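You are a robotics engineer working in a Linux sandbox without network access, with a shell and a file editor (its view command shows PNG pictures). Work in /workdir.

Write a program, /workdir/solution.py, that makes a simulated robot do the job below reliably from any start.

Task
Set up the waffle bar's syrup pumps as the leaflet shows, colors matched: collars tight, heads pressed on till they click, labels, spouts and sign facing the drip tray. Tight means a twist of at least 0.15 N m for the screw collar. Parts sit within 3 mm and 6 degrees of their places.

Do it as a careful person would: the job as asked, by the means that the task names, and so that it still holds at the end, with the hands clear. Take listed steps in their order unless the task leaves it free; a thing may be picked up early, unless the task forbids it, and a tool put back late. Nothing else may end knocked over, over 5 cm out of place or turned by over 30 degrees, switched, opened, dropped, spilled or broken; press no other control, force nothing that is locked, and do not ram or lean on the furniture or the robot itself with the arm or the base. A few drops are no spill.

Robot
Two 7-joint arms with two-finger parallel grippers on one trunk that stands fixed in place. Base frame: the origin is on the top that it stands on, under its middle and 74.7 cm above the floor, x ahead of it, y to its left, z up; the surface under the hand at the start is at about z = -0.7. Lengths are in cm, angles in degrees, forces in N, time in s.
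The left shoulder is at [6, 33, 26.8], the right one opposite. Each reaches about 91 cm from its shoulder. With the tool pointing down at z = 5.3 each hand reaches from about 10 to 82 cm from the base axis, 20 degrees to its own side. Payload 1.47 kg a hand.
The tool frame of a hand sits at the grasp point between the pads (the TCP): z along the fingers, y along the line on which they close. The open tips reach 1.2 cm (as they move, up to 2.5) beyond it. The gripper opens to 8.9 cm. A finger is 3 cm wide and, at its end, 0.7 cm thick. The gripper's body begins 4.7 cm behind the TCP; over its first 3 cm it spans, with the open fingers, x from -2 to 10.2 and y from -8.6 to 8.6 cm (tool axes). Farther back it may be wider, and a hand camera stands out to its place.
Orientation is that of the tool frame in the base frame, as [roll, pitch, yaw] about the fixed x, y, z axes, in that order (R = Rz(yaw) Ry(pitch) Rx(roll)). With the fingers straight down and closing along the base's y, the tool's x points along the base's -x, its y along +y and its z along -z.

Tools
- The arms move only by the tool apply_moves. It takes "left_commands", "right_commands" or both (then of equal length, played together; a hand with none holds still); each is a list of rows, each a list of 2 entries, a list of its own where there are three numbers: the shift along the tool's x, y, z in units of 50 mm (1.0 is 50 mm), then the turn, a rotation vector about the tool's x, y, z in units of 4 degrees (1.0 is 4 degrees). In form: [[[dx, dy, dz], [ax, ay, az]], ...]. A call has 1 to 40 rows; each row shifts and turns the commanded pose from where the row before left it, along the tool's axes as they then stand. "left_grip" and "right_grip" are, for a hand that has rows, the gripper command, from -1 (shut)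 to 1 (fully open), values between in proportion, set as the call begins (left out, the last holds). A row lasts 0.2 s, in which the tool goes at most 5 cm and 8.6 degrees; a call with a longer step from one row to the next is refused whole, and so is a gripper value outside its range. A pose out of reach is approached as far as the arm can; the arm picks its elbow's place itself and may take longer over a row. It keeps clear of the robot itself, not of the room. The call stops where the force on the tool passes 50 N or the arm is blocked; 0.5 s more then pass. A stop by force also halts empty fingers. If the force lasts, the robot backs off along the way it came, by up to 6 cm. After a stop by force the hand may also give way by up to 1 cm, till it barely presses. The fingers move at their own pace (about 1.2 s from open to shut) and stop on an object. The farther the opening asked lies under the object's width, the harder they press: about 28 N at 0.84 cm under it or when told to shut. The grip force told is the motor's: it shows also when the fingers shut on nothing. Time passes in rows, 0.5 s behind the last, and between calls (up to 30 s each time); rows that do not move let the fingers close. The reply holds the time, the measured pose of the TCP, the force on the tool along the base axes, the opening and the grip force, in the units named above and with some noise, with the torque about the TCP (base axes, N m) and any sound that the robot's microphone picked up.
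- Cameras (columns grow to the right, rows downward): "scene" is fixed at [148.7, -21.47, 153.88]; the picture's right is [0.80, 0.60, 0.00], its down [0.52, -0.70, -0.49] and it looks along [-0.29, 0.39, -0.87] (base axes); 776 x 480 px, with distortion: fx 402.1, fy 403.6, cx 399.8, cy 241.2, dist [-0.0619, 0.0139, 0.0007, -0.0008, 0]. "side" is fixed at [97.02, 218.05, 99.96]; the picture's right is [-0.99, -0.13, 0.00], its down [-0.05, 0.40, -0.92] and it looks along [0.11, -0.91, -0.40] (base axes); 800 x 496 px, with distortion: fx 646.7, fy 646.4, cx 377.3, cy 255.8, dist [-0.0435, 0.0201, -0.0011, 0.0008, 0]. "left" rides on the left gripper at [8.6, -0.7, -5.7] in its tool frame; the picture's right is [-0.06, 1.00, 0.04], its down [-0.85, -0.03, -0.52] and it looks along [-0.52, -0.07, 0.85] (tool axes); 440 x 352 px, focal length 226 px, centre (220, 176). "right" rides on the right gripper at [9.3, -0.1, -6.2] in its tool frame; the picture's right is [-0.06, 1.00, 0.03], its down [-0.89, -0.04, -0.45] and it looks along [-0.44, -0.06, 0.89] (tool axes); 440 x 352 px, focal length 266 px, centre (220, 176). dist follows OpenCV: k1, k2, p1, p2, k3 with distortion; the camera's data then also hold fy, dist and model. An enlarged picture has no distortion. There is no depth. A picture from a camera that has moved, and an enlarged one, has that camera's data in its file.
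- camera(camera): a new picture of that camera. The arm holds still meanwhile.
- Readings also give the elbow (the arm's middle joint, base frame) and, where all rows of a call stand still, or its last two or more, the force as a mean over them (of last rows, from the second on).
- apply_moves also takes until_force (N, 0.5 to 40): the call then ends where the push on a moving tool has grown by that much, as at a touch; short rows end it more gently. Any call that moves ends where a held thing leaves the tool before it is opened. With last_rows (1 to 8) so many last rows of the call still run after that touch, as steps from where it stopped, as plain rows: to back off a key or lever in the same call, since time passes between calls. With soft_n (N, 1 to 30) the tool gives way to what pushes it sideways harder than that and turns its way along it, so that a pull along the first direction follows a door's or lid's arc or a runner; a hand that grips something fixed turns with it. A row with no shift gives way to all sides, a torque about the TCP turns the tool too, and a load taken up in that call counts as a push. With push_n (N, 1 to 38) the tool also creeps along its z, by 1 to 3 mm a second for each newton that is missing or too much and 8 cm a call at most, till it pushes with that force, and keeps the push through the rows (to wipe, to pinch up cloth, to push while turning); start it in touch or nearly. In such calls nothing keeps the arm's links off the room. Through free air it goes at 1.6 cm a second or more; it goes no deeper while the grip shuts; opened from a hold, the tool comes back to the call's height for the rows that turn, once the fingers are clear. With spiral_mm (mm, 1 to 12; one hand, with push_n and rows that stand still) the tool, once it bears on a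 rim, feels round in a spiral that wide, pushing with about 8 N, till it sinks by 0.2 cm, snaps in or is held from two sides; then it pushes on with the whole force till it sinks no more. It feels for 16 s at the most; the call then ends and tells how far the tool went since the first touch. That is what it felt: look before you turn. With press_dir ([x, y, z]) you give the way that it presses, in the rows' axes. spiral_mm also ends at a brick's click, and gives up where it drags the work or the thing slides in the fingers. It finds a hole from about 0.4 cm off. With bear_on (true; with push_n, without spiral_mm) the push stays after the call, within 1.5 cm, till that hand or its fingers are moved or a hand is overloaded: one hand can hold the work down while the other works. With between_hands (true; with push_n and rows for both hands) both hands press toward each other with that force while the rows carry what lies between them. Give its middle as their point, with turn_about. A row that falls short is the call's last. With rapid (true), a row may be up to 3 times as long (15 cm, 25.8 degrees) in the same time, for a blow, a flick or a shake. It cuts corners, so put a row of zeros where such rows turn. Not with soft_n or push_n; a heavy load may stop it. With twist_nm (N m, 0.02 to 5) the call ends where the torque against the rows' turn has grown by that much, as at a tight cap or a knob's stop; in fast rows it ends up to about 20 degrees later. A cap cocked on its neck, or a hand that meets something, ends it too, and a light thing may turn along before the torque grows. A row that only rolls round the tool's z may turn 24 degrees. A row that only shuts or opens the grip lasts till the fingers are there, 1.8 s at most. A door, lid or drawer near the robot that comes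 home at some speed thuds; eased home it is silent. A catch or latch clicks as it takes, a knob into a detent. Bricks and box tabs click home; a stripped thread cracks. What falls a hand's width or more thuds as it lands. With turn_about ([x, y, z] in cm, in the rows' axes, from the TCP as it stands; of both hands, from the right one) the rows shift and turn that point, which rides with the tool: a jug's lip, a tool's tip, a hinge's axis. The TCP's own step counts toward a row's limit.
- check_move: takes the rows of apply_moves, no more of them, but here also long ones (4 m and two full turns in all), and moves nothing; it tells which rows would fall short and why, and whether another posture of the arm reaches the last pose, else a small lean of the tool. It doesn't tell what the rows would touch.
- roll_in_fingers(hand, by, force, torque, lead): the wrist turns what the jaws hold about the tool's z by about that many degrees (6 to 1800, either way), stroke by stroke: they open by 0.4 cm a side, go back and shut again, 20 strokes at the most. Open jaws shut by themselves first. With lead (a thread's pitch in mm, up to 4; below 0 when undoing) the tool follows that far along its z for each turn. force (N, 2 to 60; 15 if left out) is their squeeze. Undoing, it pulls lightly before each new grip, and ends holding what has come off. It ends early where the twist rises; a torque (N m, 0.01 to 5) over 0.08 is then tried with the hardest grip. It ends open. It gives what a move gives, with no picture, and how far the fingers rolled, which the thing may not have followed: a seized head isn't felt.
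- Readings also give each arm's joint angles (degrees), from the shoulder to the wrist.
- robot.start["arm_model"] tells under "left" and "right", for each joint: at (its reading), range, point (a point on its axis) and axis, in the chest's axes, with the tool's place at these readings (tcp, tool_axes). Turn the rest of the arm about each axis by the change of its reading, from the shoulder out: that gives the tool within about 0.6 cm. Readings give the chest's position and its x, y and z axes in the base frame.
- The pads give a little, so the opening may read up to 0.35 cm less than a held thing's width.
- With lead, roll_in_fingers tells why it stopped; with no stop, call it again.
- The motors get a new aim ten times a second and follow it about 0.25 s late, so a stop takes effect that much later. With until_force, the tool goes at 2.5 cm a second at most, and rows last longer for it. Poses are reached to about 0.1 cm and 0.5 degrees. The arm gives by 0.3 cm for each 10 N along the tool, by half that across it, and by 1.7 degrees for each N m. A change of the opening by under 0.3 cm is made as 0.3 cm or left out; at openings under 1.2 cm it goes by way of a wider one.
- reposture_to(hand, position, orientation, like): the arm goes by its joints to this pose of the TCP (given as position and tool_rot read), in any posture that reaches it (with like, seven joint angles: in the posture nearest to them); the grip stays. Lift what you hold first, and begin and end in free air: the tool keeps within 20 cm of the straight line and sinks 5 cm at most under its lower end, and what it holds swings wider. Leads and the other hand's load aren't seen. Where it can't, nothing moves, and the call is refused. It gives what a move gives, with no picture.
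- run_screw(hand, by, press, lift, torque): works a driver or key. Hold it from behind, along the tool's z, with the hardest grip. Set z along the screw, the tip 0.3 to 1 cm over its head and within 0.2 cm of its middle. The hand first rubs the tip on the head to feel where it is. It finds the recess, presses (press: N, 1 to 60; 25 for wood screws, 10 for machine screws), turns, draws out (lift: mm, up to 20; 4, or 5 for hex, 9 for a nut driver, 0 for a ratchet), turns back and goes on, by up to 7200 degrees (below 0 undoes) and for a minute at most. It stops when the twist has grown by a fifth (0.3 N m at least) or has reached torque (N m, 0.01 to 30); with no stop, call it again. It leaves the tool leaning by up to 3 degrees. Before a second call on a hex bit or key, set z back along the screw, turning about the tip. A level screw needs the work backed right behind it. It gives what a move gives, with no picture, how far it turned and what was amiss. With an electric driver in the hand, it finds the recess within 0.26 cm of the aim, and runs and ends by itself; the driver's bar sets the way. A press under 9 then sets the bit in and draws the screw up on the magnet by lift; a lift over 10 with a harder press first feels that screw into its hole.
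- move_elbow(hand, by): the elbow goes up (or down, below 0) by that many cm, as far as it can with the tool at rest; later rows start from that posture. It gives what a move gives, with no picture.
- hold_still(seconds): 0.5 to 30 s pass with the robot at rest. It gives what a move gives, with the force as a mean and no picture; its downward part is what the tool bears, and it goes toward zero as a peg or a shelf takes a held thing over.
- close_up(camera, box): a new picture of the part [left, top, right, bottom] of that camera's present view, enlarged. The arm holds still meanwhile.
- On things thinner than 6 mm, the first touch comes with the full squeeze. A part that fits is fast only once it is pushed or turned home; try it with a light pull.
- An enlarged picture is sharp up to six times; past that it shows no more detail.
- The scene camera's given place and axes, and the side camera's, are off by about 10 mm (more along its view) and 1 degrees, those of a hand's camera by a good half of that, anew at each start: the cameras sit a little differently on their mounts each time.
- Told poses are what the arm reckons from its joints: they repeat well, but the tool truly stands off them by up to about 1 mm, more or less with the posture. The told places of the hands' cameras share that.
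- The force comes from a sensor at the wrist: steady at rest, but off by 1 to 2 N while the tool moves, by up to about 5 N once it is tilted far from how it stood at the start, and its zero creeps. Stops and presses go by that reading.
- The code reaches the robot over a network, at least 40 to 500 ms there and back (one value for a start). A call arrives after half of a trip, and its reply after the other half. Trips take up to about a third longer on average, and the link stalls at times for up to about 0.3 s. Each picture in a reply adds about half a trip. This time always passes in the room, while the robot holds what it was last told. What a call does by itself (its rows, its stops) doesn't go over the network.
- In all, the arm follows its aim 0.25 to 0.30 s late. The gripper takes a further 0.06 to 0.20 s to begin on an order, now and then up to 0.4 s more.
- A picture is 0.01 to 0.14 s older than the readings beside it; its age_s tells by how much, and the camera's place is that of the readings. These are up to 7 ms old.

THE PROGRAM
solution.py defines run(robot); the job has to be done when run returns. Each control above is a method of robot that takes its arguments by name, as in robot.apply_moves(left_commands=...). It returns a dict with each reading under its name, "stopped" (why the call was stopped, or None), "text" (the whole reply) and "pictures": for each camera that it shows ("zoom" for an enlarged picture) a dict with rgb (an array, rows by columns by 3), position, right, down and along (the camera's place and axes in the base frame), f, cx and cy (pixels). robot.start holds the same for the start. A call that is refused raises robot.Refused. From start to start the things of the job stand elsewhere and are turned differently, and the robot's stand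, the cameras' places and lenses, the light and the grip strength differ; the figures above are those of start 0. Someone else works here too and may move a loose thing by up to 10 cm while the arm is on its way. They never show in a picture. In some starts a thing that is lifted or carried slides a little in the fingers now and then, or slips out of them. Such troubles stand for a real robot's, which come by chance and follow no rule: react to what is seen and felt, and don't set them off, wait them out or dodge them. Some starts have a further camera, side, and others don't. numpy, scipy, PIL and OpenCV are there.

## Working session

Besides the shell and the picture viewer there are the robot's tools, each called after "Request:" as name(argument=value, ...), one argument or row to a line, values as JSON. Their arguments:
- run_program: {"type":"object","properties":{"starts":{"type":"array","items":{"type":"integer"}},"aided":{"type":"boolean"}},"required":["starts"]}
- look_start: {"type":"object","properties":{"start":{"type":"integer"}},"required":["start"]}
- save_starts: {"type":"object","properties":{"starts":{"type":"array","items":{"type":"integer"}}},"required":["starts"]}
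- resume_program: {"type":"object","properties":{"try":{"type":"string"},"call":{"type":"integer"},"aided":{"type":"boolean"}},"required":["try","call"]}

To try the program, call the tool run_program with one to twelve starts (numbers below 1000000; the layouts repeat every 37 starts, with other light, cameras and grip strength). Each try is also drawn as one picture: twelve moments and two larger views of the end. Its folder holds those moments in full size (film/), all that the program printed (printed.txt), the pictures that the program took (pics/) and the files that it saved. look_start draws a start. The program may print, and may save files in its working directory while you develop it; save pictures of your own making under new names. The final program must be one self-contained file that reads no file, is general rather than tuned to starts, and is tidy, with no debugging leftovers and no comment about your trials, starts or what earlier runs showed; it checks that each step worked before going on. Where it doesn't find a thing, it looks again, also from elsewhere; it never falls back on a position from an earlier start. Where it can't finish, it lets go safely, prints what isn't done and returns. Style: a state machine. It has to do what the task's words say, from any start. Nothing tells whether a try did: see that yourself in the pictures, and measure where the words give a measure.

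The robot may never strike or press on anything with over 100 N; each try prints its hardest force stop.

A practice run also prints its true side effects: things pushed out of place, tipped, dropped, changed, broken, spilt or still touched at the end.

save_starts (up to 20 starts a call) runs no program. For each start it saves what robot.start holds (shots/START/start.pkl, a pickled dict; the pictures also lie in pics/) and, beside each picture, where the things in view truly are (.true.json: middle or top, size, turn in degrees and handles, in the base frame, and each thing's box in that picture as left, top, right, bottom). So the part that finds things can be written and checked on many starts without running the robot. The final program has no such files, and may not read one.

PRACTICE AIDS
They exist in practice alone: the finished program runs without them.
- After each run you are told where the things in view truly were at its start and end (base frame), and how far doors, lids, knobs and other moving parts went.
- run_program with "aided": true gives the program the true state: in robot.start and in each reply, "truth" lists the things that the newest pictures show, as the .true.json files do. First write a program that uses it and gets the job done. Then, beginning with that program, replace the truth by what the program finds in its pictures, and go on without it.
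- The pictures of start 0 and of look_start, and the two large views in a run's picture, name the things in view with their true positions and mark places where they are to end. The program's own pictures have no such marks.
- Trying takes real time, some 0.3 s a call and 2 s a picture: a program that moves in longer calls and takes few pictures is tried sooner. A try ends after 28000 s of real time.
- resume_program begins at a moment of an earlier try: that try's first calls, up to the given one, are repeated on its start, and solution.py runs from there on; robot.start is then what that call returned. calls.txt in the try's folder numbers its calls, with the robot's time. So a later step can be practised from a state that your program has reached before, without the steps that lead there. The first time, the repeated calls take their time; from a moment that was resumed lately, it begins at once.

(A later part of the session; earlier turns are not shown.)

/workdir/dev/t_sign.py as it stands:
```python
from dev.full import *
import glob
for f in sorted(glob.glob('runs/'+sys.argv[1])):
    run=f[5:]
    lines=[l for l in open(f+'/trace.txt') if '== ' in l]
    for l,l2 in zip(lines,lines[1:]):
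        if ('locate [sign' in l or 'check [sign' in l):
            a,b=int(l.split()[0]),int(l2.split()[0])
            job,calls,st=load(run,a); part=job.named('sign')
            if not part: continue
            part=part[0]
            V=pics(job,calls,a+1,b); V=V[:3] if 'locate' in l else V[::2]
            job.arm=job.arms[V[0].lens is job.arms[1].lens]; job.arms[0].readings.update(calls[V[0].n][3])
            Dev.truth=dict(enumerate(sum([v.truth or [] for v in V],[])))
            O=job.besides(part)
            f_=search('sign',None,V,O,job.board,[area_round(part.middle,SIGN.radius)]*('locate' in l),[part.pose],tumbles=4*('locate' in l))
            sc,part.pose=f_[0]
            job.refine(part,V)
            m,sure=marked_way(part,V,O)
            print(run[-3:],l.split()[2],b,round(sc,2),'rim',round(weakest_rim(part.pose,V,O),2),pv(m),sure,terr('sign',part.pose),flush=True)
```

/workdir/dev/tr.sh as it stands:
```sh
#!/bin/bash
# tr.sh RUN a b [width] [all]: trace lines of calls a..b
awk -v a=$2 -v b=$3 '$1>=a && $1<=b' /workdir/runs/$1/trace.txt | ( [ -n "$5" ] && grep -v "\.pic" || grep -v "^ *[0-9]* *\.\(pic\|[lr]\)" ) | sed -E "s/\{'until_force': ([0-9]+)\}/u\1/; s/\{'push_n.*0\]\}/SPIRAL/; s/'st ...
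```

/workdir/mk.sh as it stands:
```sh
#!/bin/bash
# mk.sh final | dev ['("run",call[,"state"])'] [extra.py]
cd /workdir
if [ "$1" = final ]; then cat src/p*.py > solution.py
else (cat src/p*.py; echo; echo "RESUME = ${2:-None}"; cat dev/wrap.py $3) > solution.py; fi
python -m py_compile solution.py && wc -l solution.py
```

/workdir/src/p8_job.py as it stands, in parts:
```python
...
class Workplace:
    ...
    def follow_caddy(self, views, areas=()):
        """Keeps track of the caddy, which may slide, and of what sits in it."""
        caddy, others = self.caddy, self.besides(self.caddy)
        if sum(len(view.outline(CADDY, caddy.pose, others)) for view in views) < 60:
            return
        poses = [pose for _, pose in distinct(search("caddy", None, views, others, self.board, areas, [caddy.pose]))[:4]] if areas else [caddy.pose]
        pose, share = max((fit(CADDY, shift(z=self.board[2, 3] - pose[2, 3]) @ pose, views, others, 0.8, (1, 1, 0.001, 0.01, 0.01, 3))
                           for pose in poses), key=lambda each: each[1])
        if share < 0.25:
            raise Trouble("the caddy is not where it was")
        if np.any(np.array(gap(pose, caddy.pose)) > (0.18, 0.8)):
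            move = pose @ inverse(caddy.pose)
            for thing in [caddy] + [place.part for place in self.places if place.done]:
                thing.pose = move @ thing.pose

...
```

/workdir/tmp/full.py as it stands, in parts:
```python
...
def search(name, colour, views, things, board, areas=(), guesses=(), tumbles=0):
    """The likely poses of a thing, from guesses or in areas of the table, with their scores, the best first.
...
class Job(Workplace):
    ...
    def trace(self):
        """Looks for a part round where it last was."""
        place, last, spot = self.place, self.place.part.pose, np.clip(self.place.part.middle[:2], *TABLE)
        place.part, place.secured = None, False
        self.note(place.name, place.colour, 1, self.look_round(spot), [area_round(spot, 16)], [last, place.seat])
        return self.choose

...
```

```bash
cd /workdir && dev/tr.sh 000_fake19 341 363 | head -30; grep -n "barrel" runs/000_fake19/trace.txt | grep -v "==" | head -12 | cut -c1-170
```

```text
 341 == carry_over [orange collar] right 104s
 344 caddy 1 share 0.30 [0.7 0.07] 0.1 stray 0.72 ERR[0.71 0.08 0.02] tilt 0.0/0 yaw 97
 345 hold 0.81 0.81 vs grasp [-0. 0. -0.] [0. 0. 0.] ERR[0. -0. -0.] tilt 0.0/0 yaw 22
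 346 == insert [orange collar] right 105s
 347 !r apply 40 u4 [40.91, -4.85, 12.76] [-180.0, -0.0, 97.08] F [0.0, 0.0, 0.0] w 3.73 {'force'}
 347 above 0.57
 349 == tighten [orange collar] right 105s
 353 !r roll_ 0 {'by': 540, 'force': 15, 'torque': 0.25, 'lead': 3} [40.91, -4.85, 12.8] [180.0, 0.0, 90.0] F [0.0, 0.0, 0.0] w 5.5 {'the twist at the wrist rose to the t
 355 == check [orange collar] right 105s
 363 caddy 2 share 0.56 [-0.6 -0.04] 0.2 stray 0.65 ERR[0.13 0.03 0.02] tilt 0.0/0 yaw 97
 363 search collar [1.69] [40.91 -4.85 9.53] z[0. 0. 1.] yaw111.5 ERR[-0. 0. 0.01] tilt 0.1/0 yaw 22 0.1s
 363 refine collar [40.91 -4.85 9.53] z[0. 0. 1.] yaw111.5 ERR[0. 0. 0.01] tilt 0.0/0 yaw 22
 363 misfit [0.63 0.01 0. ]
 363 TROUBLE the part does not sit right
 363 == recover [orange collar] right 106s
 363 == choose [orange collar] right 106s
 363 == locate [orange collar] right 106s
64:  34  search barrel  [1.59, 1.56, 0.68, 0.6] [49.69 38.16  0.62] z[-0.29  0.94  0.16] yaw-164.0 ERR[ 0.01 -0.03  0.12] tilt 81.0/81 yaw -163 2.9s
65:  34  search barrel  [1.52, 0.29, 0.23, 0.19] [40.41 39.2   0.55] z[-0.91 -0.39  0.16] yaw-67.6 ERR[0.07 0.03 0.06] tilt 80.8/81 yaw -67 2.5s
363: 211  search barrel  [2.22, 0.46, 0.12] [49.67 38.18  0.53] z[-0.29  0.94  0.16] yaw-165.2 ERR[0.   0.   0.02] tilt 81.0/81 yaw -163 0.6s
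364: 211  refine barrel [49.67 38.18  0.52] z[-0.29  0.94  0.16] yaw-165.2 ERR[ 0.   -0.    0.02] tilt 81.0/81 yaw -163
376: 216  refine barrel [49.67 38.18  0.53] z[-0.29  0.94  0.16] yaw-69.4 ERR[0.   0.   0.02] tilt 81.1/81 yaw -163
408: 240  search barrel  [1.75] [40.2  -4.92  3.84] z[-0. -0.  1.] yaw51.8 ERR[0.   0.   0.02] tilt 0.0/0 yaw -39 0.1s
409: 240  refine barrel [40.2  -4.92  3.84] z[-0. -0.  1.] yaw51.8 ERR[0.   0.   0.02] tilt 0.0/0 yaw -39
419: 246  search barrel  [2.19, 0.5, 0.22, 0.13] [40.34 39.17  0.52] z[-0.91 -0.39  0.16] yaw-64.2 ERR[0.   0.   0.02] tilt 81.0/81 yaw -67 0.7s
420: 246  refine barrel [40.34 39.17  0.52] z[-0.91 -0.39  0.16] yaw-64.2 ERR[0.   0.   0.01] tilt 81.0/81 yaw -67
432: 251  refine barrel [40.34 39.16  0.52] z[-0.91 -0.39  0.16] yaw21.6 ERR[ 0.   -0.    0.02] tilt 81.0/81 yaw -67
463: 274  search barrel  [1.96] [39.15  3.53  3.84] z[-0. -0.  1.] yaw-127.6 ERR[-0.    0.01  0.02] tilt 0.1/0 yaw 142 0.1s
464: 274  refine barrel [39.15  3.51  3.84] z[-0. -0.  1.] yaw-127.6 ERR[-0.    0.    0.02] tilt 0.0/0 yaw 142
```

```bash
cd /workdir && python - <<'E'
import re,glob,numpy as np
R=[]
for f in sorted(glob.glob('runs/02[67]*/trace.txt')):
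    st=''
    for l in open(f):
        if '== ' in l: st=l.split('==')[1][:36]
        m=re.search(r'caddy (\d) share ([\d.]+) \[(.*?)\] ([\d.]+) stray ([\d.]+)(?: ERR\[(.*?)\])?',l)
        if m:
            d=np.linalg.norm(np.array(m[3].split(),float)); e=np.linalg.norm(np.array(m[6].split(),float)[:2]) if m[6] else np.nan
            R.append((int(m[1]),float(m[2]),d,float(m[4]),e))
            if d>.18 or float(m[4])>.8 or float(m[2])<.33: print(f[5:17],st,l.strip()[:100])
R=np.array(R)
for n in (1,2,3):
    r=R[R[:,0]==n]; print(n,len(r),np.nanpercentile(r[:,1:],[1,50,95,99.5],axis=0).round(2).T.tolist())
E
```

```text
026_start149  check [grate] right 653s
 104    caddy 2 share 0.65 [-0.35  0.17] 1.3 stray 0.71 ERR[-0.07 -0.12 -0.11] tilt 0.0/0 yaw 83.0
026_start149  carry_over [orange pump's crock] ri 124    caddy 1 share 0.41 [ 0.16 -0.02] 0.9 stray 0.48 ERR[ 0.13 -0.21 -0.11] tilt 0.0/0 yaw 83.0
026_start149  carry_over [red pump's crock] right 191    caddy 1 share 0.57 [-0.13 -0.04] 0.9 stray 0.47 ERR[-0.05 -0.17 -0.11] tilt 0.0/0 yaw 83.0
026_start149  carry_over [orange pump's barrel] l 223    caddy 1 share 0.80 [0.08 0.18] 0.0 stray 0.21 ERR[ 0.03  0.01 -0.11] tilt 0.0/0 yaw 83.0
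026_start149  carry_over [red pump's head] right  566    caddy 1 share 0.71 [-0.05 -0.24] 0.0 stray 0.24 ERR[-0.01 -0.13 -0.11] tilt 0.0/0 yaw 83.0
026_start150  carry_over [blue pump's barrel] lef 265    caddy 1 share 0.64 [ 0.01 -0.22] 0.0 stray 0.23 ERR[ 0.13 -0.14  0.07] tilt 0.0/0 yaw 92.0
026_start150  check [blue pump's barrel] left 904 279    caddy 2 share 0.64 [0.01 0.2 ] 0.1 stray 0.21 ERR[0.14 0.05 0.06] tilt 0.0/0 yaw 92.0
026_start158  carry_over [orange pump's barrel] l 308    caddy 1 share 0.73 [0.07 0.21] 0.1 stray 0.24 ERR[ 0.02  0.22 -0.13] tilt 0.0/0 yaw 95.0
026_start158  check [red pump's head] left 2180s
 666    caddy 2 share 0.65 [-0.04 -0.21] 0.2 stray 0.25 ERR[-0.03  0.02 -0.13] tilt 0.0/0 yaw 95.0
026_start162  check [orange pump's crock] right 6 140    caddy 2 share 0.66 [-0.32 -0.46] 0.4 stray 0.66 ERR[-0.02  0.04  0.02] tilt 0.0/0 yaw 87.0
026_start176  check [grate] right 590s
 104    caddy 2 share 0.62 [-0.19 -0.03] 0.6 stray 0.35 ERR[-0.02  0.04 -0.04] tilt 0.0/0 yaw 92.0
026_start182  recover [sign] right 2232s
 649    caddy 3 share 0.26 [-0.02 -0.01] 0.1 stray 0.07 ERR[-0.29 -7.6   0.02] tilt 0.0/0 yaw 88.0
026_start182  recover [sign] right 2232s
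 649    caddy 3 share 0.25 [-0.37 -0.41] 2.3 stray 1.31 ERR[ 0.38 14.32  0.02] tilt 0.0/0 yaw 88.0
026_start182  recover [sign] right 2232s
 649    caddy 3 share 0.17 [ 0.22 -0.11] 0.3 stray 0.32 ERR[-2.56  1.71  0.02] tilt 0.0/0 yaw 88.0
027_start197  carry_over [grate] right 721s
 146    caddy 1 share 0.72 [-0.22  0.01] 0.6 stray 0.37
027_start197  check [grate] right 946s
 225    caddy 2 share 0.67 [-0.94 -0.31] 0.9 stray 1.33 ERR[-0.12  0.02 -0.02] tilt 0.0/0 yaw 90.0
027_start197  check [grate] right 1040s
 259    caddy 2 share 0.41 [-0.63 -0.19] 3.5 stray 1.71 ERR[ 0.17 -0.02 -0.02] tilt 0.0/0 yaw 84.0
027_start197  carry_over [orange pump's crock] ri 279    caddy 1 share 0.64 [-0.38  0.24] 1.5 stray 0.79 ERR[-0.12  0.12 -0.02] tilt 0.0/0 yaw 84.0
027_start197  carry_over [blue pump's crock] righ 313    caddy 1 share 0.75 [-0.01 -0.2 ] 0.4 stray 0.30 ERR[-0.11 -0.11 -0.02] tilt 0.0/0 yaw 84.0
027_start197  check [orange pump's barrel] left 1 394    caddy 2 share 0.65 [0.19 0.17] 0.1 stray 0.29 ERR[ 0.09  0.05 -0.02] tilt 0.0/0 yaw 84.0
027_start197  carry_over [sign] right 2701s
 783    caddy 1 share 0.63 [-0.12 -0.22] 0.3 stray 0.34 ERR[-0.05 -0.05 -0.02] tilt 0.0/0 yaw 84.0
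027_start201  check [grate] right 648s
 109    caddy 2 share 0.65 [-0.27  0.04] 0.4 stray 0.37 ERR[-0.1  -0.08 -0.05] tilt 0.0/0 yaw 92.0
027_start201  check [sign] right 3089s
 875    caddy 2 share 0.60 [ 0.13 -0.14] 0.1 stray 0.21 ERR[ 0.02 -0.12 -0.05] tilt 0.0/0 yaw 92.0
027_start206  check [grate] right 743s
 162    caddy 2 share 0.71 [-0.42 -0.22] 1.5 stray 1.00 ERR[-0.05  0.03  0.01] tilt 0.0/0 yaw 85.0
027_start206  carry_over [red pump's crock] right 356    caddy 1 share 0.52 [0.19 0.11] 0.6 stray 0.39 ERR[0.1  0.18 0.01] tilt 0.0/0 yaw 85.0
027_start206  carry_over [red pump's crock] right 361    caddy 1 share 0.59 [-0.26  0.03] 0.9 stray 0.51 ERR[-0.11  0.15  0.01] tilt 0.0/0 yaw 85.0
027_start206  check [red pump's barrel] left 1455 479    caddy 2 share 0.69 [ 0.14 -0.18] 0.5 stray 0.34 ERR[-0.01  0.01  0.01] tilt 0.0/0 yaw 85.0
027_start207  check [sign] right 2132s
 643    caddy 2 share 0.51 [ 0.15 -0.1 ] 0.3 stray 0.24 ERR[ 0.14 -0.    0.03] tilt 0.0/0 yaw 89.0
027_start208  carry_over [sign] right 2051s
 609    caddy 1 share 0.55 [-0.14 -0.19] 0.6 stray 0.42 ERR[-0.07 -0.19 -0.06] tilt 0.0/0 yaw 91.0
027_start210  check [grate] left 784s
 157    caddy 2 share 0.62 [-0.98  0.22] 0.8 stray 1.30 ERR[ 0.08 -0.01  0.02] tilt 0.0/0 yaw 94.0
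1 279 [[0.49, 0.71, 0.8, 0.9], [0.0, 0.07, 0.17, 0.26], [0.0, 0.1, 0.41, 0.9], [0.01, 0.07, 0.18, 0.22]]
2 316 [[0.51, 0.67, 0.74, 0.78], [0.01, 0.07, 0.16, 0.8], [0.0, 0.1, 0.5, 1.39], [0.01, 0.07, 0.15, 0.18]]
3 21 [[0.19, 0.61, 0.72, 0.75], [0.0, 0.07, 0.25, 0.52], [0.0, 0.1, 0.3, 2.1], [0.02, 0.08, 7.61, 13.65]]
```

```bash
cd /workdir && sed -i 's/        if share < 0.25:/        if share < 0.32:/' src/p8_job.py && grep -n "share < 0.32" src/p8_job.py && ./mk.sh dev; df -h /workdir | tail -1
```

```text
250:        if share < 0.32:
1928 solution.py
/dev/vda        252G  5.5G   76G   7% /
```

Request:
run_program(
  starts=[235,239,241,246,248,251,252,253,254,255,257,258],
  aided=true,
)

```text
start 235: the program ran to its end; ended at 1379 s after 700 calls; force stops 0; side effects: none; picture: runs/028_start235/film.png
truly, at the start (base frame, cm): maple syrup crock middle [32.3, -30.4, 3.9], turned -45.0 degrees; blueberry syrup crock middle [50.7, -38.6, 4.3], turned 88.0 degrees; strawberry syrup crock middle [51.1, -29.6, 4.3], turned 88.0 degrees; pump barrel middle [50.1, 18.8, 0.9], turned -141.0 degrees; pump barrel middle [47.8, 39.5, 0.6], turned 174.0 degrees; pump barrel middle [38.9, 19.7, 0.9], turned 142.0 degrees; long drip tray middle [62.1, -28.5, 0.7], turned 88.0 degrees; drip grate middle [63.3, 0.5, 0.5], turned 88.0 degrees; waffle bar sign middle [41.3, -36.2, 5.2], turned -92.0 degrees; screw collar middle [39.3, 28.3, 0.6], turned 179.0 degrees; screw collar middle [59.3, 29.5, 0.6], turned 162.0 degrees; screw collar middle [64.3, 33.3, 0.6], turned 62.0 degrees; orange pump head middle [61.3, 39.4, 0.3], turned 78.0 degrees; blue pump head middle [40.9, 42.6, 0.3], turned -123.0 degrees; red pump head middle [60.8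, 18.5, 1.1], turned -58.0 degrees; syrup caddy middle [47.1, -1.2, 1.7], turned 88.0 degrees
truly, at the end (base frame, cm): maple syrup crock middle [42.7, -13.4, 5.5], turned 88.0 degrees; blueberry syrup crock middle [43.1, -4.8, 5.5], turned 87.0 degrees; strawberry syrup crock middle [43.3, 3.6, 5.5], turned 88.0 degrees; pump barrel middle [43.1, -4.8, 8.5], turned -56.0 degrees; pump barrel middle [43.4, 3.7, 8.5], turned -52.0 degrees; pump barrel middle [42.7, -13.4, 8.5], turned 30.0 degrees; long drip tray middle [51.0, -5.2, 1.4], turned 88.0 degrees; drip grate middle [51.1, -5.2, 2.4], turned 88.0 degrees; waffle bar sign middle [43.7, 11.9, 6.6], turned 88.0 degrees; screw collar middle [43.1, -4.8, 9.9], turned -20.0 degrees; screw collar middle [43.3, 3.6, 9.9], turned 102.0 degrees; screw collar middle [42.7, -13.4, 9.9], turned -75.0 degrees; orange pump head middle [44.7, -13.4, 13.4], turned 89.0 degrees; blue pump head middle [45.1, -4.9, 13.4], turned 87.0 degrees; red pump head middle [45.4, 3.6, 13.5], turned 87.0 degrees
orange pump's crock: the part is not where it was
The syrup pumps are set up.
mem 252 calls 700 pics 204 real 2445s cpu 166s

start 239: the program ran to its end; ended at 1450 s after 680 calls; force stops 0; side effects: none; picture: runs/028_start239/film.png
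truly, at the start (base frame, cm): maple syrup crock middle [30.4, -43.0, 4.2], turned -164.0 degrees; blueberry syrup crock middle [48.7, -48.9, 4.0], turned -121.0 degrees; strawberry syrup crock middle [48.2, -31.7, 4.4], turned 85.0 degrees; pump barrel middle [70.1, 27.3, 1.0], turned 90.0 degrees; pump barrel middle [62.3, 18.0, 1.0], turned -3.0 degrees; pump barrel middle [41.7, 21.0, 1.0], turned -112.0 degrees; long drip tray middle [63.4, -31.1, 0.8], turned 81.0 degrees; drip grate middle [62.1, -2.4, 0.6], turned 85.0 degrees; waffle bar sign middle [38.1, -37.8, 5.3], turned -95.0 degrees; screw collar middle [50.5, 18.2, 0.7], turned 123.0 degrees; screw collar middle [42.2, 40.5, -0.1], turned 9.0 degrees; screw collar middle [56.0, 33.3, 0.7], turned -75.0 degrees; orange pump head middle [49.6, 36.3, 1.2], turned -178.0 degrees; blue pump head middle [67.4, 33.6, 1.2], turned 178.0 degrees; red pump head middle [51.6, 28.2, 1.2], turned -64.0 degrees; syrup bar leaflet middle [18.0, -2.3, 12.4], turned 87.0 degrees
truly, at the end (base frame, cm): maple syrup crock middle [40.8, -15.1, 5.6], turned 86.0 degrees; blueberry syrup crock middle [41.7, -6.6, 5.6], turned 85.0 degrees; strawberry syrup crock middle [42.5, 1.8, 5.6], turned 85.0 degrees; pump barrel middle [40.7, -15.1, 8.6], turned -46.0 degrees; pump barrel middle [42.5, 1.9, 8.6], turned -42.0 degrees; pump barrel middle [41.6, -6.6, 8.6], turned -56.0 degrees; long drip tray middle [49.5, -7.3, 1.5], turned 85.0 degrees; drip grate middle [49.5, -7.2, 2.5], turned -95.0 degrees; waffle bar sign middle [43.2, 10.1, 6.7], turned 85.0 degrees; screw collar middle [41.7, -6.6, 10.0], turned -57.0 degrees; screw collar middle [42.5, 1.8, 10.0], turned 129.0 degrees; screw collar middle [40.8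, -15.1, 10.0], turned 154.0 degrees; orange pump head middle [42.7, -15.3, 13.5], turned 84.0 degrees; blue pump head middle [43.6, -6.8, 13.5], turned 85.0 degrees; red pump head middle [44.5, 1.7, 13.5], turned 85.0 degrees
The syrup pumps are set up.
mem 253 calls 680 pics 196 real 2600s cpu 175s

start 241: the program ran to its end; ended at 1745 s after 690 calls; force stops 0; side effects: none; picture: runs/028_start241/film.png
truly, at the start (base frame, cm): maple syrup crock middle [40.1, -18.0, 4.7], turned -100.0 degrees; blueberry syrup crock middle [54.2, -37.4, 3.9], turned -31.0 degrees; strawberry syrup crock middle [50.9, -19.8, 4.7], turned 97.0 degrees; pump barrel middle [28.2, 41.4, 1.0], turned 156.0 degrees; pump barrel middle [35.7, 37.2, 1.3], turned -67.0 degrees; pump barrel middle [48.2, 43.0, 1.3], turned -163.0 degrees; long drip tray middle [61.6, -17.0, 1.1], turned 97.0 degrees; drip grate middle [58.3, 11.8, 0.9], turned 97.0 degrees; waffle bar sign middle [42.3, -27.8, 5.6], turned -83.0 degrees; screw collar middle [41.4, 27.5, 1.0], turned 101.0 degrees; screw collar middle [51.5, 53.2, 0.2], turned -41.0 degrees; screw collar middle [36.7, 38.1, 4.2], turned -110.0 degrees; orange pump head middle [49.7, 35.6, 1.4], turned 72.0 degrees; blue pump head middle [44.0, 48.1, 1.4], turned 158.0 degrees; red pump head middle [58.7, 37.4, 1.4], turned 81.0 degrees; syrup caddy middle [42.5, 7.7, 2.1], turned 97.0 degrees
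truly, at the end (base frame, cm): maple syrup crock middle [40.2, -5.0, 5.9], turned 97.0 degrees; blueberry syrup crock middle [39.2, 3.4, 5.9], turned 96.0 degrees; strawberry syrup crock middle [38.2, 12.0, 5.9], turned 97.0 degrees; pump barrel middle [39.2, 3.5, 8.9], turned 117.0 degrees; pump barrel middle [35.7, 37.2, 1.3], turned -67.0 degrees; pump barrel middle [40.2, -4.9, 8.9], turned -59.0 degrees; long drip tray middle [47.1, 4.4, 1.8], turned 97.0 degrees; drip grate middle [47.2, 4.5, 2.8], turned 97.0 degrees; waffle bar sign middle [42.3, -27.8, 5.6], turned -83.0 degrees; screw collar middle [41.4, 27.5, 1.0], turned 101.0 degrees; screw collar middle [51.5, 53.2, 0.2], turned -41.0 degrees; screw collar middle [36.7, 38.1, 4.2], turned -110.0 degrees; orange pump head middle [49.7, 35.6, 1.4], turned 72.0 degrees; blue pump head middle [44.3, 48.7, 0.9], turned 159.0 degrees; red pump head middle [58.7, 37.4, 1.4], turned 81.0 degrees
Not done: red pump's barrel, orange pump's collar, blue pump's collar, red pump's collar, orange pump's head, blue pump's head, red pump's head, sign.
mem 300 calls 690 pics 292 real 2671s cpu 556s

start 246: the program ran to its end; ended at 1350 s after 649 calls; force stops 1, the hardest at 50 N; side effects: none; picture: runs/028_start246/film.png
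truly, at the start (base frame, cm): maple syrup crock middle [39.7, -23.1, 5.1], turned 173.0 degrees; blueberry syrup crock middle [49.0, -42.8, 4.6], turned 135.0 degrees; strawberry syrup crock middle [31.6, -23.8, 4.6], turned -14.0 degrees; pump barrel middle [34.6, 36.0, 1.4], turned 131.0 degrees; pump barrel middle [58.6, 38.3, 1.6], turned 134.0 degrees; pump barrel middle [47.1, 43.5, 1.3], turned 162.0 degrees; long drip tray middle [60.8, -24.4, 1.5], turned 89.0 degrees; drip grate middle [61.2, 4.6, 1.3], turned 89.0 degrees; waffle bar sign middle [40.2, -32.6, 6.0], turned 88.0 degrees; screw collar middle [36.8, 23.9, 1.4], turned -168.0 degrees; screw collar middle [43.2, 42.4, 1.4], turned -46.0 degrees; screw collar middle [53.4, 29.3, 1.4], turned 142.0 degrees; orange pump head middle [62.5, 25.1, 1.8], turned -123.0 degrees; blue pump head middle [57.7, 45.4, 1.0], turned 10.0 degrees; red pump head middle [62.0, 32.4, 1.8], turned -113.0 degrees; syrup caddy middle [45.0, 2.6, 2.5], turned 89.0 degrees
truly, at the end (base frame, cm): maple syrup crock middle [41.0, -9.6, 6.3], turned 89.0 degrees; blueberry syrup crock middle [41.1, -1.2, 6.3], turned 90.0 degrees; strawberry syrup crock middle [41.2, 7.4, 6.3], turned 90.0 degrees; pump barrel middle [41.1, -1.2, 9.2], turned -21.0 degrees; pump barrel middle [41.1, -9.6, 9.2], turned -43.0 degrees; pump barrel middle [41.2, 7.3, 9.2], turned -55.0 degrees; long drip tray middle [49.1, -1.1, 2.2], turned -91.0 degrees; drip grate middle [49.2, -1.0, 3.2], turned 89.0 degrees; waffle bar sign middle [41.2, 15.5, 7.4], turned 89.0 degrees; screw collar middle [41.2, 7.4, 10.6], turned -169.0 degrees; screw collar middle [41.0, -9.6, 10.6], turned -103.0 degrees; screw collar middle [41.1, -1.2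, 10.6], turned -25.0 degrees; orange pump head middle [43.1, -9.7, 14.1], turned 90.0 degrees; blue pump head middle [43.1, -1.2, 14.1], turned 89.0 degrees; red pump head middle [43.2, 7.3, 14.2], turned 89.0 degrees; folded orange t-shirt middle [38.5, 48.3, -13.8]
The syrup pumps are set up.
mem 251 calls 649 pics 188 real 2288s cpu 142s

start 248: the program ran to its end; ended at 1415 s after 686 calls; force stops 1, the hardest at 50 N; side effects: none; picture: runs/028_start248/film.png
truly, at the start (base frame, cm): maple syrup crock middle [38.3, -34.5, 5.0], turned -170.0 degrees; blueberry syrup crock middle [33.1, -45.9, 4.5], turned -5.0 degrees; strawberry syrup crock middle [45.9, -51.0, 4.5], turned 174.0 degrees; pump barrel middle [35.9, 19.0, 0.8], turned 23.0 degrees; pump barrel middle [42.7, 26.9, 5.6], turned 68.0 degrees; pump barrel middle [48.0, 38.4, 0.7], turned -47.0 degrees; long drip tray middle [62.8, -33.7, 1.4], turned 88.0 degrees; drip grate middle [64.1, -4.7, 1.2], turned 88.0 degrees; waffle bar sign middle [42.0, -41.3, 5.9], turned -92.0 degrees; screw collar middle [70.4, 23.6, 1.3], turned -34.0 degrees; screw collar middle [65.4, 37.1, 0.5], turned 20.0 degrees; screw collar middle [54.4, 31.9, 1.3], turned -75.0 degrees; orange pump head middle [51.8, 25.4, 1.7], turned -93.0 degrees; blue pump head middle [69.5, 13.4, 1.7], turned 75.0 degrees; red pump head middle [56.3, 19.2, 1.7], turned -10.0 degrees; syrup bar leaflet middle [22.4, 0.4, 12.9], turned 83.0 degrees
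truly, at the end (base frame, cm): maple syrup crock middle [43.4, -18.3, 6.2], turned 87.0 degrees; blueberry syrup crock middle [43.9, -10.0, 6.2], turned 87.0 degrees; strawberry syrup crock middle [44.2, -1.4, 6.2], turned 88.0 degrees; pump barrel middle [44.2, -1.4, 9.2], turned 174.0 degrees; pump barrel middle [43.5, -18.4, 9.2], turned -99.0 degrees; pump barrel middle [43.8, -10.0, 9.2], turned -35.0 degrees; long drip tray middle [51.8, -10.3, 2.1], turned -93.0 degrees; drip grate middle [51.9, -10.3, 3.1], turned -93.0 degrees; waffle bar sign middle [44.6, 6.9, 7.3], turned 87.0 degrees; screw collar middle [43.9, -10.0, 10.6], turned -153.0 degrees; screw collar middle [44.2, -1.4, 10.6], turned -17.0 degrees; screw collar middle [43.4, -18.3, 10.6], turned -80.0 degrees; orange pump head middle [45.5, -18.5, 14.1], turned 87.0 degrees; blue pump head middle [45.8, -10.1, 14.1], turned 87.0 degrees; red pump head middle [46.2, -1.5, 14.1], turned 87.0 degrees
blue pump's collar: the part is not where it was
The syrup pumps are set up.
mem 253 calls 686 pics 202 real 2501s cpu 164s

start 251: the program ran to its end; ended at 1534 s after 748 calls; force stops 0; side effects: none; picture: runs/028_start251/film.png
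truly, at the start (base frame, cm): maple syrup crock middle [39.3, -22.7, 4.4], turned -96.0 degrees; blueberry syrup crock middle [45.9, -44.5, 3.6], turned 79.0 degrees; strawberry syrup crock middle [36.5, -29.0, 4.4], turned -16.0 degrees; pump barrel middle [41.5, 22.3, 5.0], turned -111.0 degrees; pump barrel middle [38.5, 28.9, 1.0], turned -178.0 degrees; pump barrel middle [50.7, 42.6, 0.6], turned -62.0 degrees; long drip tray middle [62.0, -25.2, 0.8], turned 90.0 degrees; drip grate middle [62.0, 3.8, 0.6], turned 90.0 degrees; waffle bar sign middle [41.5, -33.7, 5.3], turned -90.0 degrees; screw collar middle [68.7, 11.4, 0.7], turned 69.0 degrees; screw collar middle [36.0, 39.9, 0.7], turned 157.0 degrees; screw collar middle [45.3, 39.4, 0.7], turned 82.0 degrees; orange pump head middle [59.2, 27.1, 1.2], turned 76.0 degrees; blue pump head middle [66.4, 27.4, 1.2], turned -165.0 degrees; red pump head middle [62.0, 35.6, 1.2], turned -71.0 degrees; syrup bar leaflet middle [24.5, 10.0, 12.4], turned 90.0 degrees
truly, at the end (base frame, cm): maple syrup crock middle [42.1, -10.8, 5.6], turned 90.0 degrees; blueberry syrup crock middle [42.0, -2.1, 5.6], turned 90.0 degrees; strawberry syrup crock middle [42.1, 6.3, 5.6], turned 91.0 degrees; pump barrel middle [42.1, -10.7, 8.6], turned 83.0 degrees; pump barrel middle [42.0, -2.2, 8.6], turned -8.0 degrees; pump barrel middle [42.0, 6.3, 8.6], turned -151.0 degrees; long drip tray middle [50.0, -2.2, 1.5], turned 90.0 degrees; drip grate middle [50.1, -2.2, 2.5], turned 90.0 degrees; waffle bar sign middle [42.0, 14.5, 6.7], turned 90.0 degrees; screw collar middle [42.1, 6.3, 10.0], turned 39.0 degrees; screw collar middle [42.1, -10.8, 10.0], turned 49.0 degrees; screw collar middle [42.0,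 -2.1, 10.0], turned 54.0 degrees; orange pump head middle [44.1, -10.8, 13.5], turned 89.0 degrees; blue pump head middle [44.0, -2.2, 13.5], turned 90.0 degrees; red pump head middle [44.0, 6.3, 13.5], turned 90.0 degrees; folded orange t-shirt middle [37.0, 46.2, -12.4]
grate: the part slipped out of the fingers
orange pump's crock: the part slipped out of the fingers
blue pump's head: the part slipped out of the fingers
The syrup pumps are set up.
mem 252 calls 748 pics 217 real 2527s cpu 162s

start 252: the program ran to its end; ended at 1320 s after 614 calls; force stops 0; side effects: none; picture: runs/028_start252/film.png
truly, at the start (base frame, cm): maple syrup crock middle [43.4, -28.7, 5.3], turned 122.0 degrees; blueberry syrup crock middle [68.9, -48.3, 4.5], turned 11.0 degrees; strawberry syrup crock middle [38.0, -39.7, 4.8], turned 2.0 degrees; pump barrel middle [32.4, 20.7, 1.0], turned 31.0 degrees; pump barrel middle [37.8, 39.0, 1.0], turned 56.0 degrees; pump barrel middle [36.8, 32.2, 1.8], turned -175.0 degrees; long drip tray middle [66.4, -29.3, 1.7], turned 94.0 degrees; drip grate middle [64.6, -0.3, 1.5], turned 94.0 degrees; waffle bar sign middle [46.5, -39.0, 6.2], turned -85.0 degrees; screw collar middle [68.5, 14.2, 1.6], turned -59.0 degrees; screw collar middle [47.7, 26.3, 1.6], turned 168.0 degrees; screw collar middle [60.7, 41.1, 0.8], turned 17.0 degrees; orange pump head middle [51.2, 21.8, 2.0], turned 81.0 degrees; blue pump head middle [49.4, 41.2, 1.2], turned -158.0 degrees; red pump head middle [65.8, 32.6, 2.0], turned 33.0 degrees; syrup bar leaflet middle [25.6, -5.5, 13.2], turned 93.0 degrees
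truly, at the end (base frame, cm): maple syrup crock middle [45.5, -16.1, 6.5], turned 93.0 degrees; blueberry syrup crock middle [45.1, -7.6, 6.5], turned 95.0 degrees; strawberry syrup crock middle [44.5, 0.9, 6.5], turned 95.0 degrees; pump barrel middle [44.5, 1.0, 9.4], turned 46.0 degrees; pump barrel middle [45.0, -7.6, 9.4], turned 6.0 degrees; pump barrel middle [45.4, -16.1, 9.4], turned -51.0 degrees; long drip tray middle [53.0, -7.0, 2.4], turned 94.0 degrees; drip grate middle [52.9, -7.0, 3.4], turned 94.0 degrees; waffle bar sign middle [44.0, 9.2, 7.6], turned 94.0 degrees; screw collar middle [45.5, -16.1, 10.8], turned -176.0 degrees; screw collar middle [45.1, -7.6, 10.8], turned -145.0 degrees; screw collar middle [44.5, 0.9, 10.8], turned -96.0 degrees; orange pump head middle [47.4, -15.9, 14.5], turned 94.0 degrees; blue pump head middle [47.0, -7.4, 14.4], turned 94.0 degrees; red pump head middle [46.5, 1.1, 14.3], turned 94.0 degrees
The syrup pumps are set up.
mem 250 calls 614 pics 188 real 2250s cpu 139s

start 253: the program ran to its end; ended at 1559 s after 701 calls; force stops 0; side effects: none; picture: runs/028_start253/film.png
truly, at the start (base frame, cm): maple syrup crock middle [39.5, -29.4, 5.0], turned -7.0 degrees; blueberry syrup crock middle [34.0, -48.2, 4.6], turned -86.0 degrees; strawberry syrup crock middle [49.4, -33.1, 5.0], turned 84.0 degrees; pump barrel middle [73.9, 10.3, 1.2], turned 112.0 degrees; pump barrel middle [69.0, 21.2, 1.6], turned -103.0 degrees; pump barrel middle [37.6, 28.3, 0.8], turned -7.0 degrees; long drip tray middle [60.5, -32.7, 1.4], turned 84.0 degrees; drip grate middle [63.4, -3.8, 1.2], turned 84.0 degrees; waffle bar sign middle [39.3, -39.1, 5.9], turned -96.0 degrees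; screw collar middle [55.6, 14.5, 1.3], turned 33.0 degrees; screw collar middle [53.8, 40.4, 0.5], turned 13.0 degrees; screw collar middle [62.9, 38.6, 0.5], turned -42.0 degrees; orange pump head middle [63.7, 27.4, 1.8], turned 83.0 degrees; blue pump head middle [54.9, 29.8, 1.8], turned 169.0 degrees; red pump head middle [61.9, 16.6, 1.8], turned -116.0 degrees; syrup caddy middle [47.1, -4.5, 2.4], turned 84.0 degrees
truly, at the end (base frame, cm): maple syrup crock middle [42.0, -16.4, 6.2], turned 84.0 degrees; blueberry syrup crock middle [43.0, -7.9, 6.2], turned 85.0 degrees; strawberry syrup crock middle [43.8, 0.6, 6.2], turned 85.0 degrees; pump barrel middle [43.0, -7.9, 9.2], turned -12.0 degrees; pump barrel middle [42.1, -16.4, 9.2], turned -63.0 degrees; pump barrel middle [43.8, 0.6, 9.2], turned 84.0 degrees; long drip tray middle [50.9, -8.6, 2.1], turned 84.0 degrees; drip grate middle [51.0, -8.6, 3.1], turned -96.0 degrees; waffle bar sign middle [44.6, 8.7, 7.3], turned 84.0 degrees; screw collar middle [42.0, -16.4, 10.6], turned -22.0 degrees; screw collar middle [43.0, -7.9, 10.6], turned -103.0 degrees; screw collar middle [43.8, 0.6, 10.6], turned -41.0 degrees; orange pump head middle [44.1, -16.6, 14.1], turned 84.0 degrees; blue pump head middle [45.0, -8.1, 14.1], turned 84.0 degrees; red pump head middle [45.8, 0.4, 14.1], turned 85.0 degrees
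red pump's collar: the part is not where it was
The syrup pumps are set up.
mem 252 calls 701 pics 201 real 2661s cpu 163s

start 254: the program ran to its end; ended at 1434 s after 646 calls; force stops 0; side effects: none; picture: runs/028_start254/film.png
truly, at the start (base frame, cm): maple syrup crock middle [29.5, -36.4, 4.8], turned -173.0 degrees; blueberry syrup crock middle [35.7, -49.1, 4.9], turned -2.0 degrees; strawberry syrup crock middle [47.0, -34.4, 5.2], turned 88.0 degrees; pump barrel middle [66.1, 28.2, 1.7], turned 46.0 degrees; pump barrel middle [39.2, 39.2, 0.9], turned -38.0 degrees; pump barrel middle [36.3, 26.5, 1.7], turned -172.0 degrees; long drip tray middle [58.1, -33.2, 1.6], turned 88.0 degrees; drip grate middle [58.9, -4.2, 1.4], turned 88.0 degrees; waffle bar sign middle [37.3, -41.1, 6.1], turned -92.0 degrees; screw collar middle [48.3, 14.0, 1.5], turned -115.0 degrees; screw collar middle [44.6, 22.2, 1.5], turned -53.0 degrees; screw collar middle [56.0, 28.6, 1.5], turned -143.0 degrees; orange pump head middle [56.2, 21.3, 1.9], turned -30.0 degrees; blue pump head middle [48.5, 35.0, 1.1], turned -85.0 degrees; red pump head middle [64.8, -2.1, 1.9], turned -39.0 degrees; syrup caddy middle [42.7, -6.0, 2.6], turned 88.0 degrees
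truly, at the end (base frame, cm): maple syrup crock middle [38.3, -18.2, 6.4], turned 89.0 degrees; blueberry syrup crock middle [38.7, -9.7, 6.4], turned 89.0 degrees; strawberry syrup crock middle [38.9, -1.2, 6.4], turned 88.0 degrees; pump barrel middle [38.6, -9.7, 9.4], turned -34.0 degrees; pump barrel middle [38.9, -1.3, 9.4], turned -54.0 degrees; pump barrel middle [38.3, -18.2, 9.4], turned -68.0 degrees; long drip tray middle [46.6, -9.9, 2.3], turned 88.0 degrees; drip grate middle [46.7, -10.0, 3.3], turned 88.0 degrees; waffle bar sign middle [39.2, 7.0, 7.5], turned 89.0 degrees; screw collar middle [38.9, -1.2, 10.8], turned 93.0 degrees; screw collar middle [38.7, -9.7, 10.8], turned -175.0 degrees; screw collar middle [38.3, -18.2, 10.8], turned -76.0 degrees; orange pump head middle [40.3, -18.2, 14.3], turned 89.0 degrees; blue pump head middle [40.6, -9.8, 14.3], turned 87.0 degrees; red pump head middle [40.9, -1.3, 14.3], turned 89.0 degrees
The syrup pumps are set up.
mem 253 calls 646 pics 192 real 2498s cpu 169s

start 255: the program ran to its end; ended at 1404 s after 659 calls; force stops 0; side effects: none; picture: runs/028_start255/film.png
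truly, at the start (base frame, cm): maple syrup crock middle [36.8, -22.2, 4.5], turned 120.0 degrees; blueberry syrup crock middle [30.4, -33.1, 4.2], turned -138.0 degrees; strawberry syrup crock middle [48.0, -28.1, 4.5], turned 89.0 degrees; pump barrel middle [66.6, 22.1, 1.1], turned -100.0 degrees; pump barrel middle [44.8, 34.1, 1.1], turned 9.0 degrees; pump barrel middle [36.5, 33.6, 1.1], turned 173.0 degrees; long drip tray middle [59.1, -26.8, 0.9], turned 89.0 degrees; drip grate middle [59.6, 2.2, 0.7], turned 89.0 degrees; waffle bar sign middle [38.4, -34.9, 5.4], turned -91.0 degrees; screw collar middle [34.9, 25.1, 0.8], turned -50.0 degrees; screw collar middle [47.9, 21.1, 0.8], turned 94.0 degrees; screw collar middle [44.7, 41.6, 0.5], turned -158.0 degrees; orange pump head middle [57.1, 24.8, 1.3], turned 14.0 degrees; blue pump head middle [67.2, 16.7, 1.3], turned 180.0 degrees; red pump head middle [61.8, 37.5, 1.3], turned 103.0 degrees; syrup caddy middle [43.4, 0.2, 1.9], turned 89.0 degrees
truly, at the end (base frame, cm): maple syrup crock middle [39.3, -12.0, 5.7], turned 88.0 degrees; blueberry syrup crock middle [39.5, -3.5, 5.7], turned 90.0 degrees; strawberry syrup crock middle [39.7, 5.0, 5.7], turned 89.0 degrees; pump barrel middle [39.7, 5.1, 8.7], turned -69.0 degrees; pump barrel middle [39.5, -3.5, 8.7], turned -35.0 degrees; pump barrel middle [39.3, -12.0, 8.7], turned -69.0 degrees; long drip tray middle [47.5, -3.5, 1.6], turned 89.0 degrees; drip grate middle [47.6, -3.4, 2.6], turned -91.0 degrees; waffle bar sign middle [39.9, 13.2, 6.8], turned 89.0 degrees; screw collar middle [39.3, -12.0, 10.1], turned 159.0 degrees; screw collar middle [39.5, -3.5, 10.1], turned -23.0 degrees; screw collar middle [39.7, 5.0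, 10.1], turned -29.0 degrees; orange pump head middle [41.3, -12.1, 13.6], turned 89.0 degrees; blue pump head middle [41.5, -3.5, 13.6], turned 88.0 degrees; red pump head middle [41.7, 5.0, 13.6], turned 88.0 degrees
red pump's crock: the part slipped out of the fingers
The syrup pumps are set up.
mem 251 calls 659 pics 196 real 2396s cpu 140s

start 257: the program ran to its end; ended at 1656 s after 682 calls; force stops 0; side effects: none; picture: runs/028_start257/film.png
truly, at the start (base frame, cm): maple syrup crock middle [44.5, -24.7, 4.7], turned 83.0 degrees; blueberry syrup crock middle [57.4, -39.1, 4.7], turned 96.0 degrees; strawberry syrup crock middle [38.3, -44.5, 3.9], turned -59.0 degrees; pump barrel middle [33.1, 17.6, 0.5], turned 42.0 degrees; pump barrel middle [64.6, 41.0, 0.5], turned -89.0 degrees; pump barrel middle [43.0, 38.8, 0.7], turned -104.0 degrees; long drip tray middle [67.2, -27.5, 1.1], turned 96.0 degrees; drip grate middle [64.1, 1.3, 0.9], turned 96.0 degrees; waffle bar sign middle [47.7, -38.2, 5.6], turned -84.0 degrees; screw collar middle [69.2, 15.4, 1.0], turned -132.0 degrees; screw collar middle [48.7, 31.9, 1.0], turned 83.0 degrees; screw collar middle [61.6, 33.6, 1.0], turned -36.0 degrees; orange pump head middle [34.9, 31.7, 1.5], turned -113.0 degrees; blue pump head middle [56.3, 26.0, 1.5], turned 175.0 degrees; red pump head middle [67.5, 26.0, 1.5], turned 33.0 degrees; syrup caddy middle [48.3, -2.7, 2.1], turned 96.0 degrees
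truly, at the end (base frame, cm): maple syrup crock middle [45.8, -15.3, 5.9], turned 97.0 degrees; blueberry syrup crock middle [44.9, -6.9, 5.9], turned 97.0 degrees; strawberry syrup crock middle [44.1, 1.6, 5.9], turned 96.0 degrees; pump barrel middle [44.9, -6.9, 8.9], turned 153.0 degrees; pump barrel middle [44.0, 1.6, 8.9], turned -15.0 degrees; pump barrel middle [45.8, -15.3, 8.9], turned -10.0 degrees; long drip tray middle [52.8, -5.9, 1.8], turned 96.0 degrees; drip grate middle [52.9, -5.9, 2.8], turned 96.0 degrees; waffle bar sign middle [43.0, 9.9, 7.0], turned 96.0 degrees; screw collar middle [44.9, -6.9, 10.3], turned 61.0 degrees; screw collar middle [44.1, 1.6, 10.3], turned -90.0 degrees; screw collar middle [45.8, -15.3, 10.3], turned -144.0 degrees; orange pump head middle [47.8, -15.1, 13.8], turned 96.0 degrees; blue pump head middle [46.9, -6.7, 13.8], turned 96.0 degrees; red pump head middle [46.0, 1.9, 13.8], turned 98.0 degrees
blue pump's barrel: the part slipped out of the fingers
The syrup pumps are set up.
mem 253 calls 682 pics 203 real 2729s cpu 187s

start 258: the program ran to its end; ended at 1665 s after 728 calls; force stops 1, the hardest at 50 N; side effects: none; picture: runs/028_start258/film.png
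truly, at the start (base frame, cm): maple syrup crock middle [34.9, -28.2, 4.5], turned 16.0 degrees; blueberry syrup crock middle [48.6, -48.4, 3.7], turned -140.0 degrees; strawberry syrup crock middle [29.2, -42.4, 3.7], turned -17.0 degrees; pump barrel middle [37.4, 18.3, 1.0], turned 132.0 degrees; pump barrel middle [54.9, 39.9, 0.2], turned 73.0 degrees; pump barrel middle [46.2, 23.8, 1.0], turned 168.0 degrees; long drip tray middle [60.4, -29.7, 0.9], turned 87.0 degrees; drip grate middle [61.7, -0.7, 0.7], turned 87.0 degrees; waffle bar sign middle [39.5, -37.2, 5.4], turned -93.0 degrees; screw collar middle [48.4, 17.6, 0.8], turned -98.0 degrees; screw collar middle [40.8, 36.6, 0.8], turned 172.0 degrees; screw collar middle [48.4, 32.2, 0.8], turned 44.0 degrees; orange pump head middle [69.4, 19.7, 1.2], turned 143.0 degrees; blue pump head middle [64.2, 35.9, 1.2], turned 120.0 degrees; red pump head middle [63.1, 28.8, 1.2], turned -114.0 degrees; syrup bar leaflet middle [21.2, 6.7, 12.4], turned 87.0 degrees
truly, at the end (base frame, cm): maple syrup crock middle [41.1, -14.4, 5.7], turned 87.0 degrees; blueberry syrup crock middle [41.6, -5.8, 5.7], turned 88.0 degrees; strawberry syrup crock middle [42.0, 2.6, 5.7], turned 87.0 degrees; pump barrel middle [41.5, -5.9, 8.7], turned 140.0 degrees; pump barrel middle [41.9, 2.6, 8.7], turned -78.0 degrees; pump barrel middle [41.2, -14.4, 8.7], turned -59.0 degrees; long drip tray middle [49.5, -6.3, 1.6], turned 87.0 degrees; drip grate middle [49.6, -6.3, 2.6], turned 87.0 degrees; waffle bar sign middle [42.3, 11.0, 6.8], turned 88.0 degrees; screw collar middle [41.6, -5.8, 10.0], turned -68.0 degrees; screw collar middle [41.1, -14.4, 10.0], turned -49.0 degrees; screw collar middle [42.0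, 2.6, 10.0], turned -140.0 degrees; orange pump head middle [43.2, -14.4, 13.6], turned 88.0 degrees; blue pump head middle [43.5, -5.9, 13.6], turned 88.0 degrees; red pump head middle [43.9, 2.5, 13.6], turned 87.0 degrees
orange pump's collar: the part slipped out of the fingers
blue pump's head: the part is not where it was
The syrup pumps are set up.
mem 253 calls 728 pics 214 real 2725s cpu 168s
```

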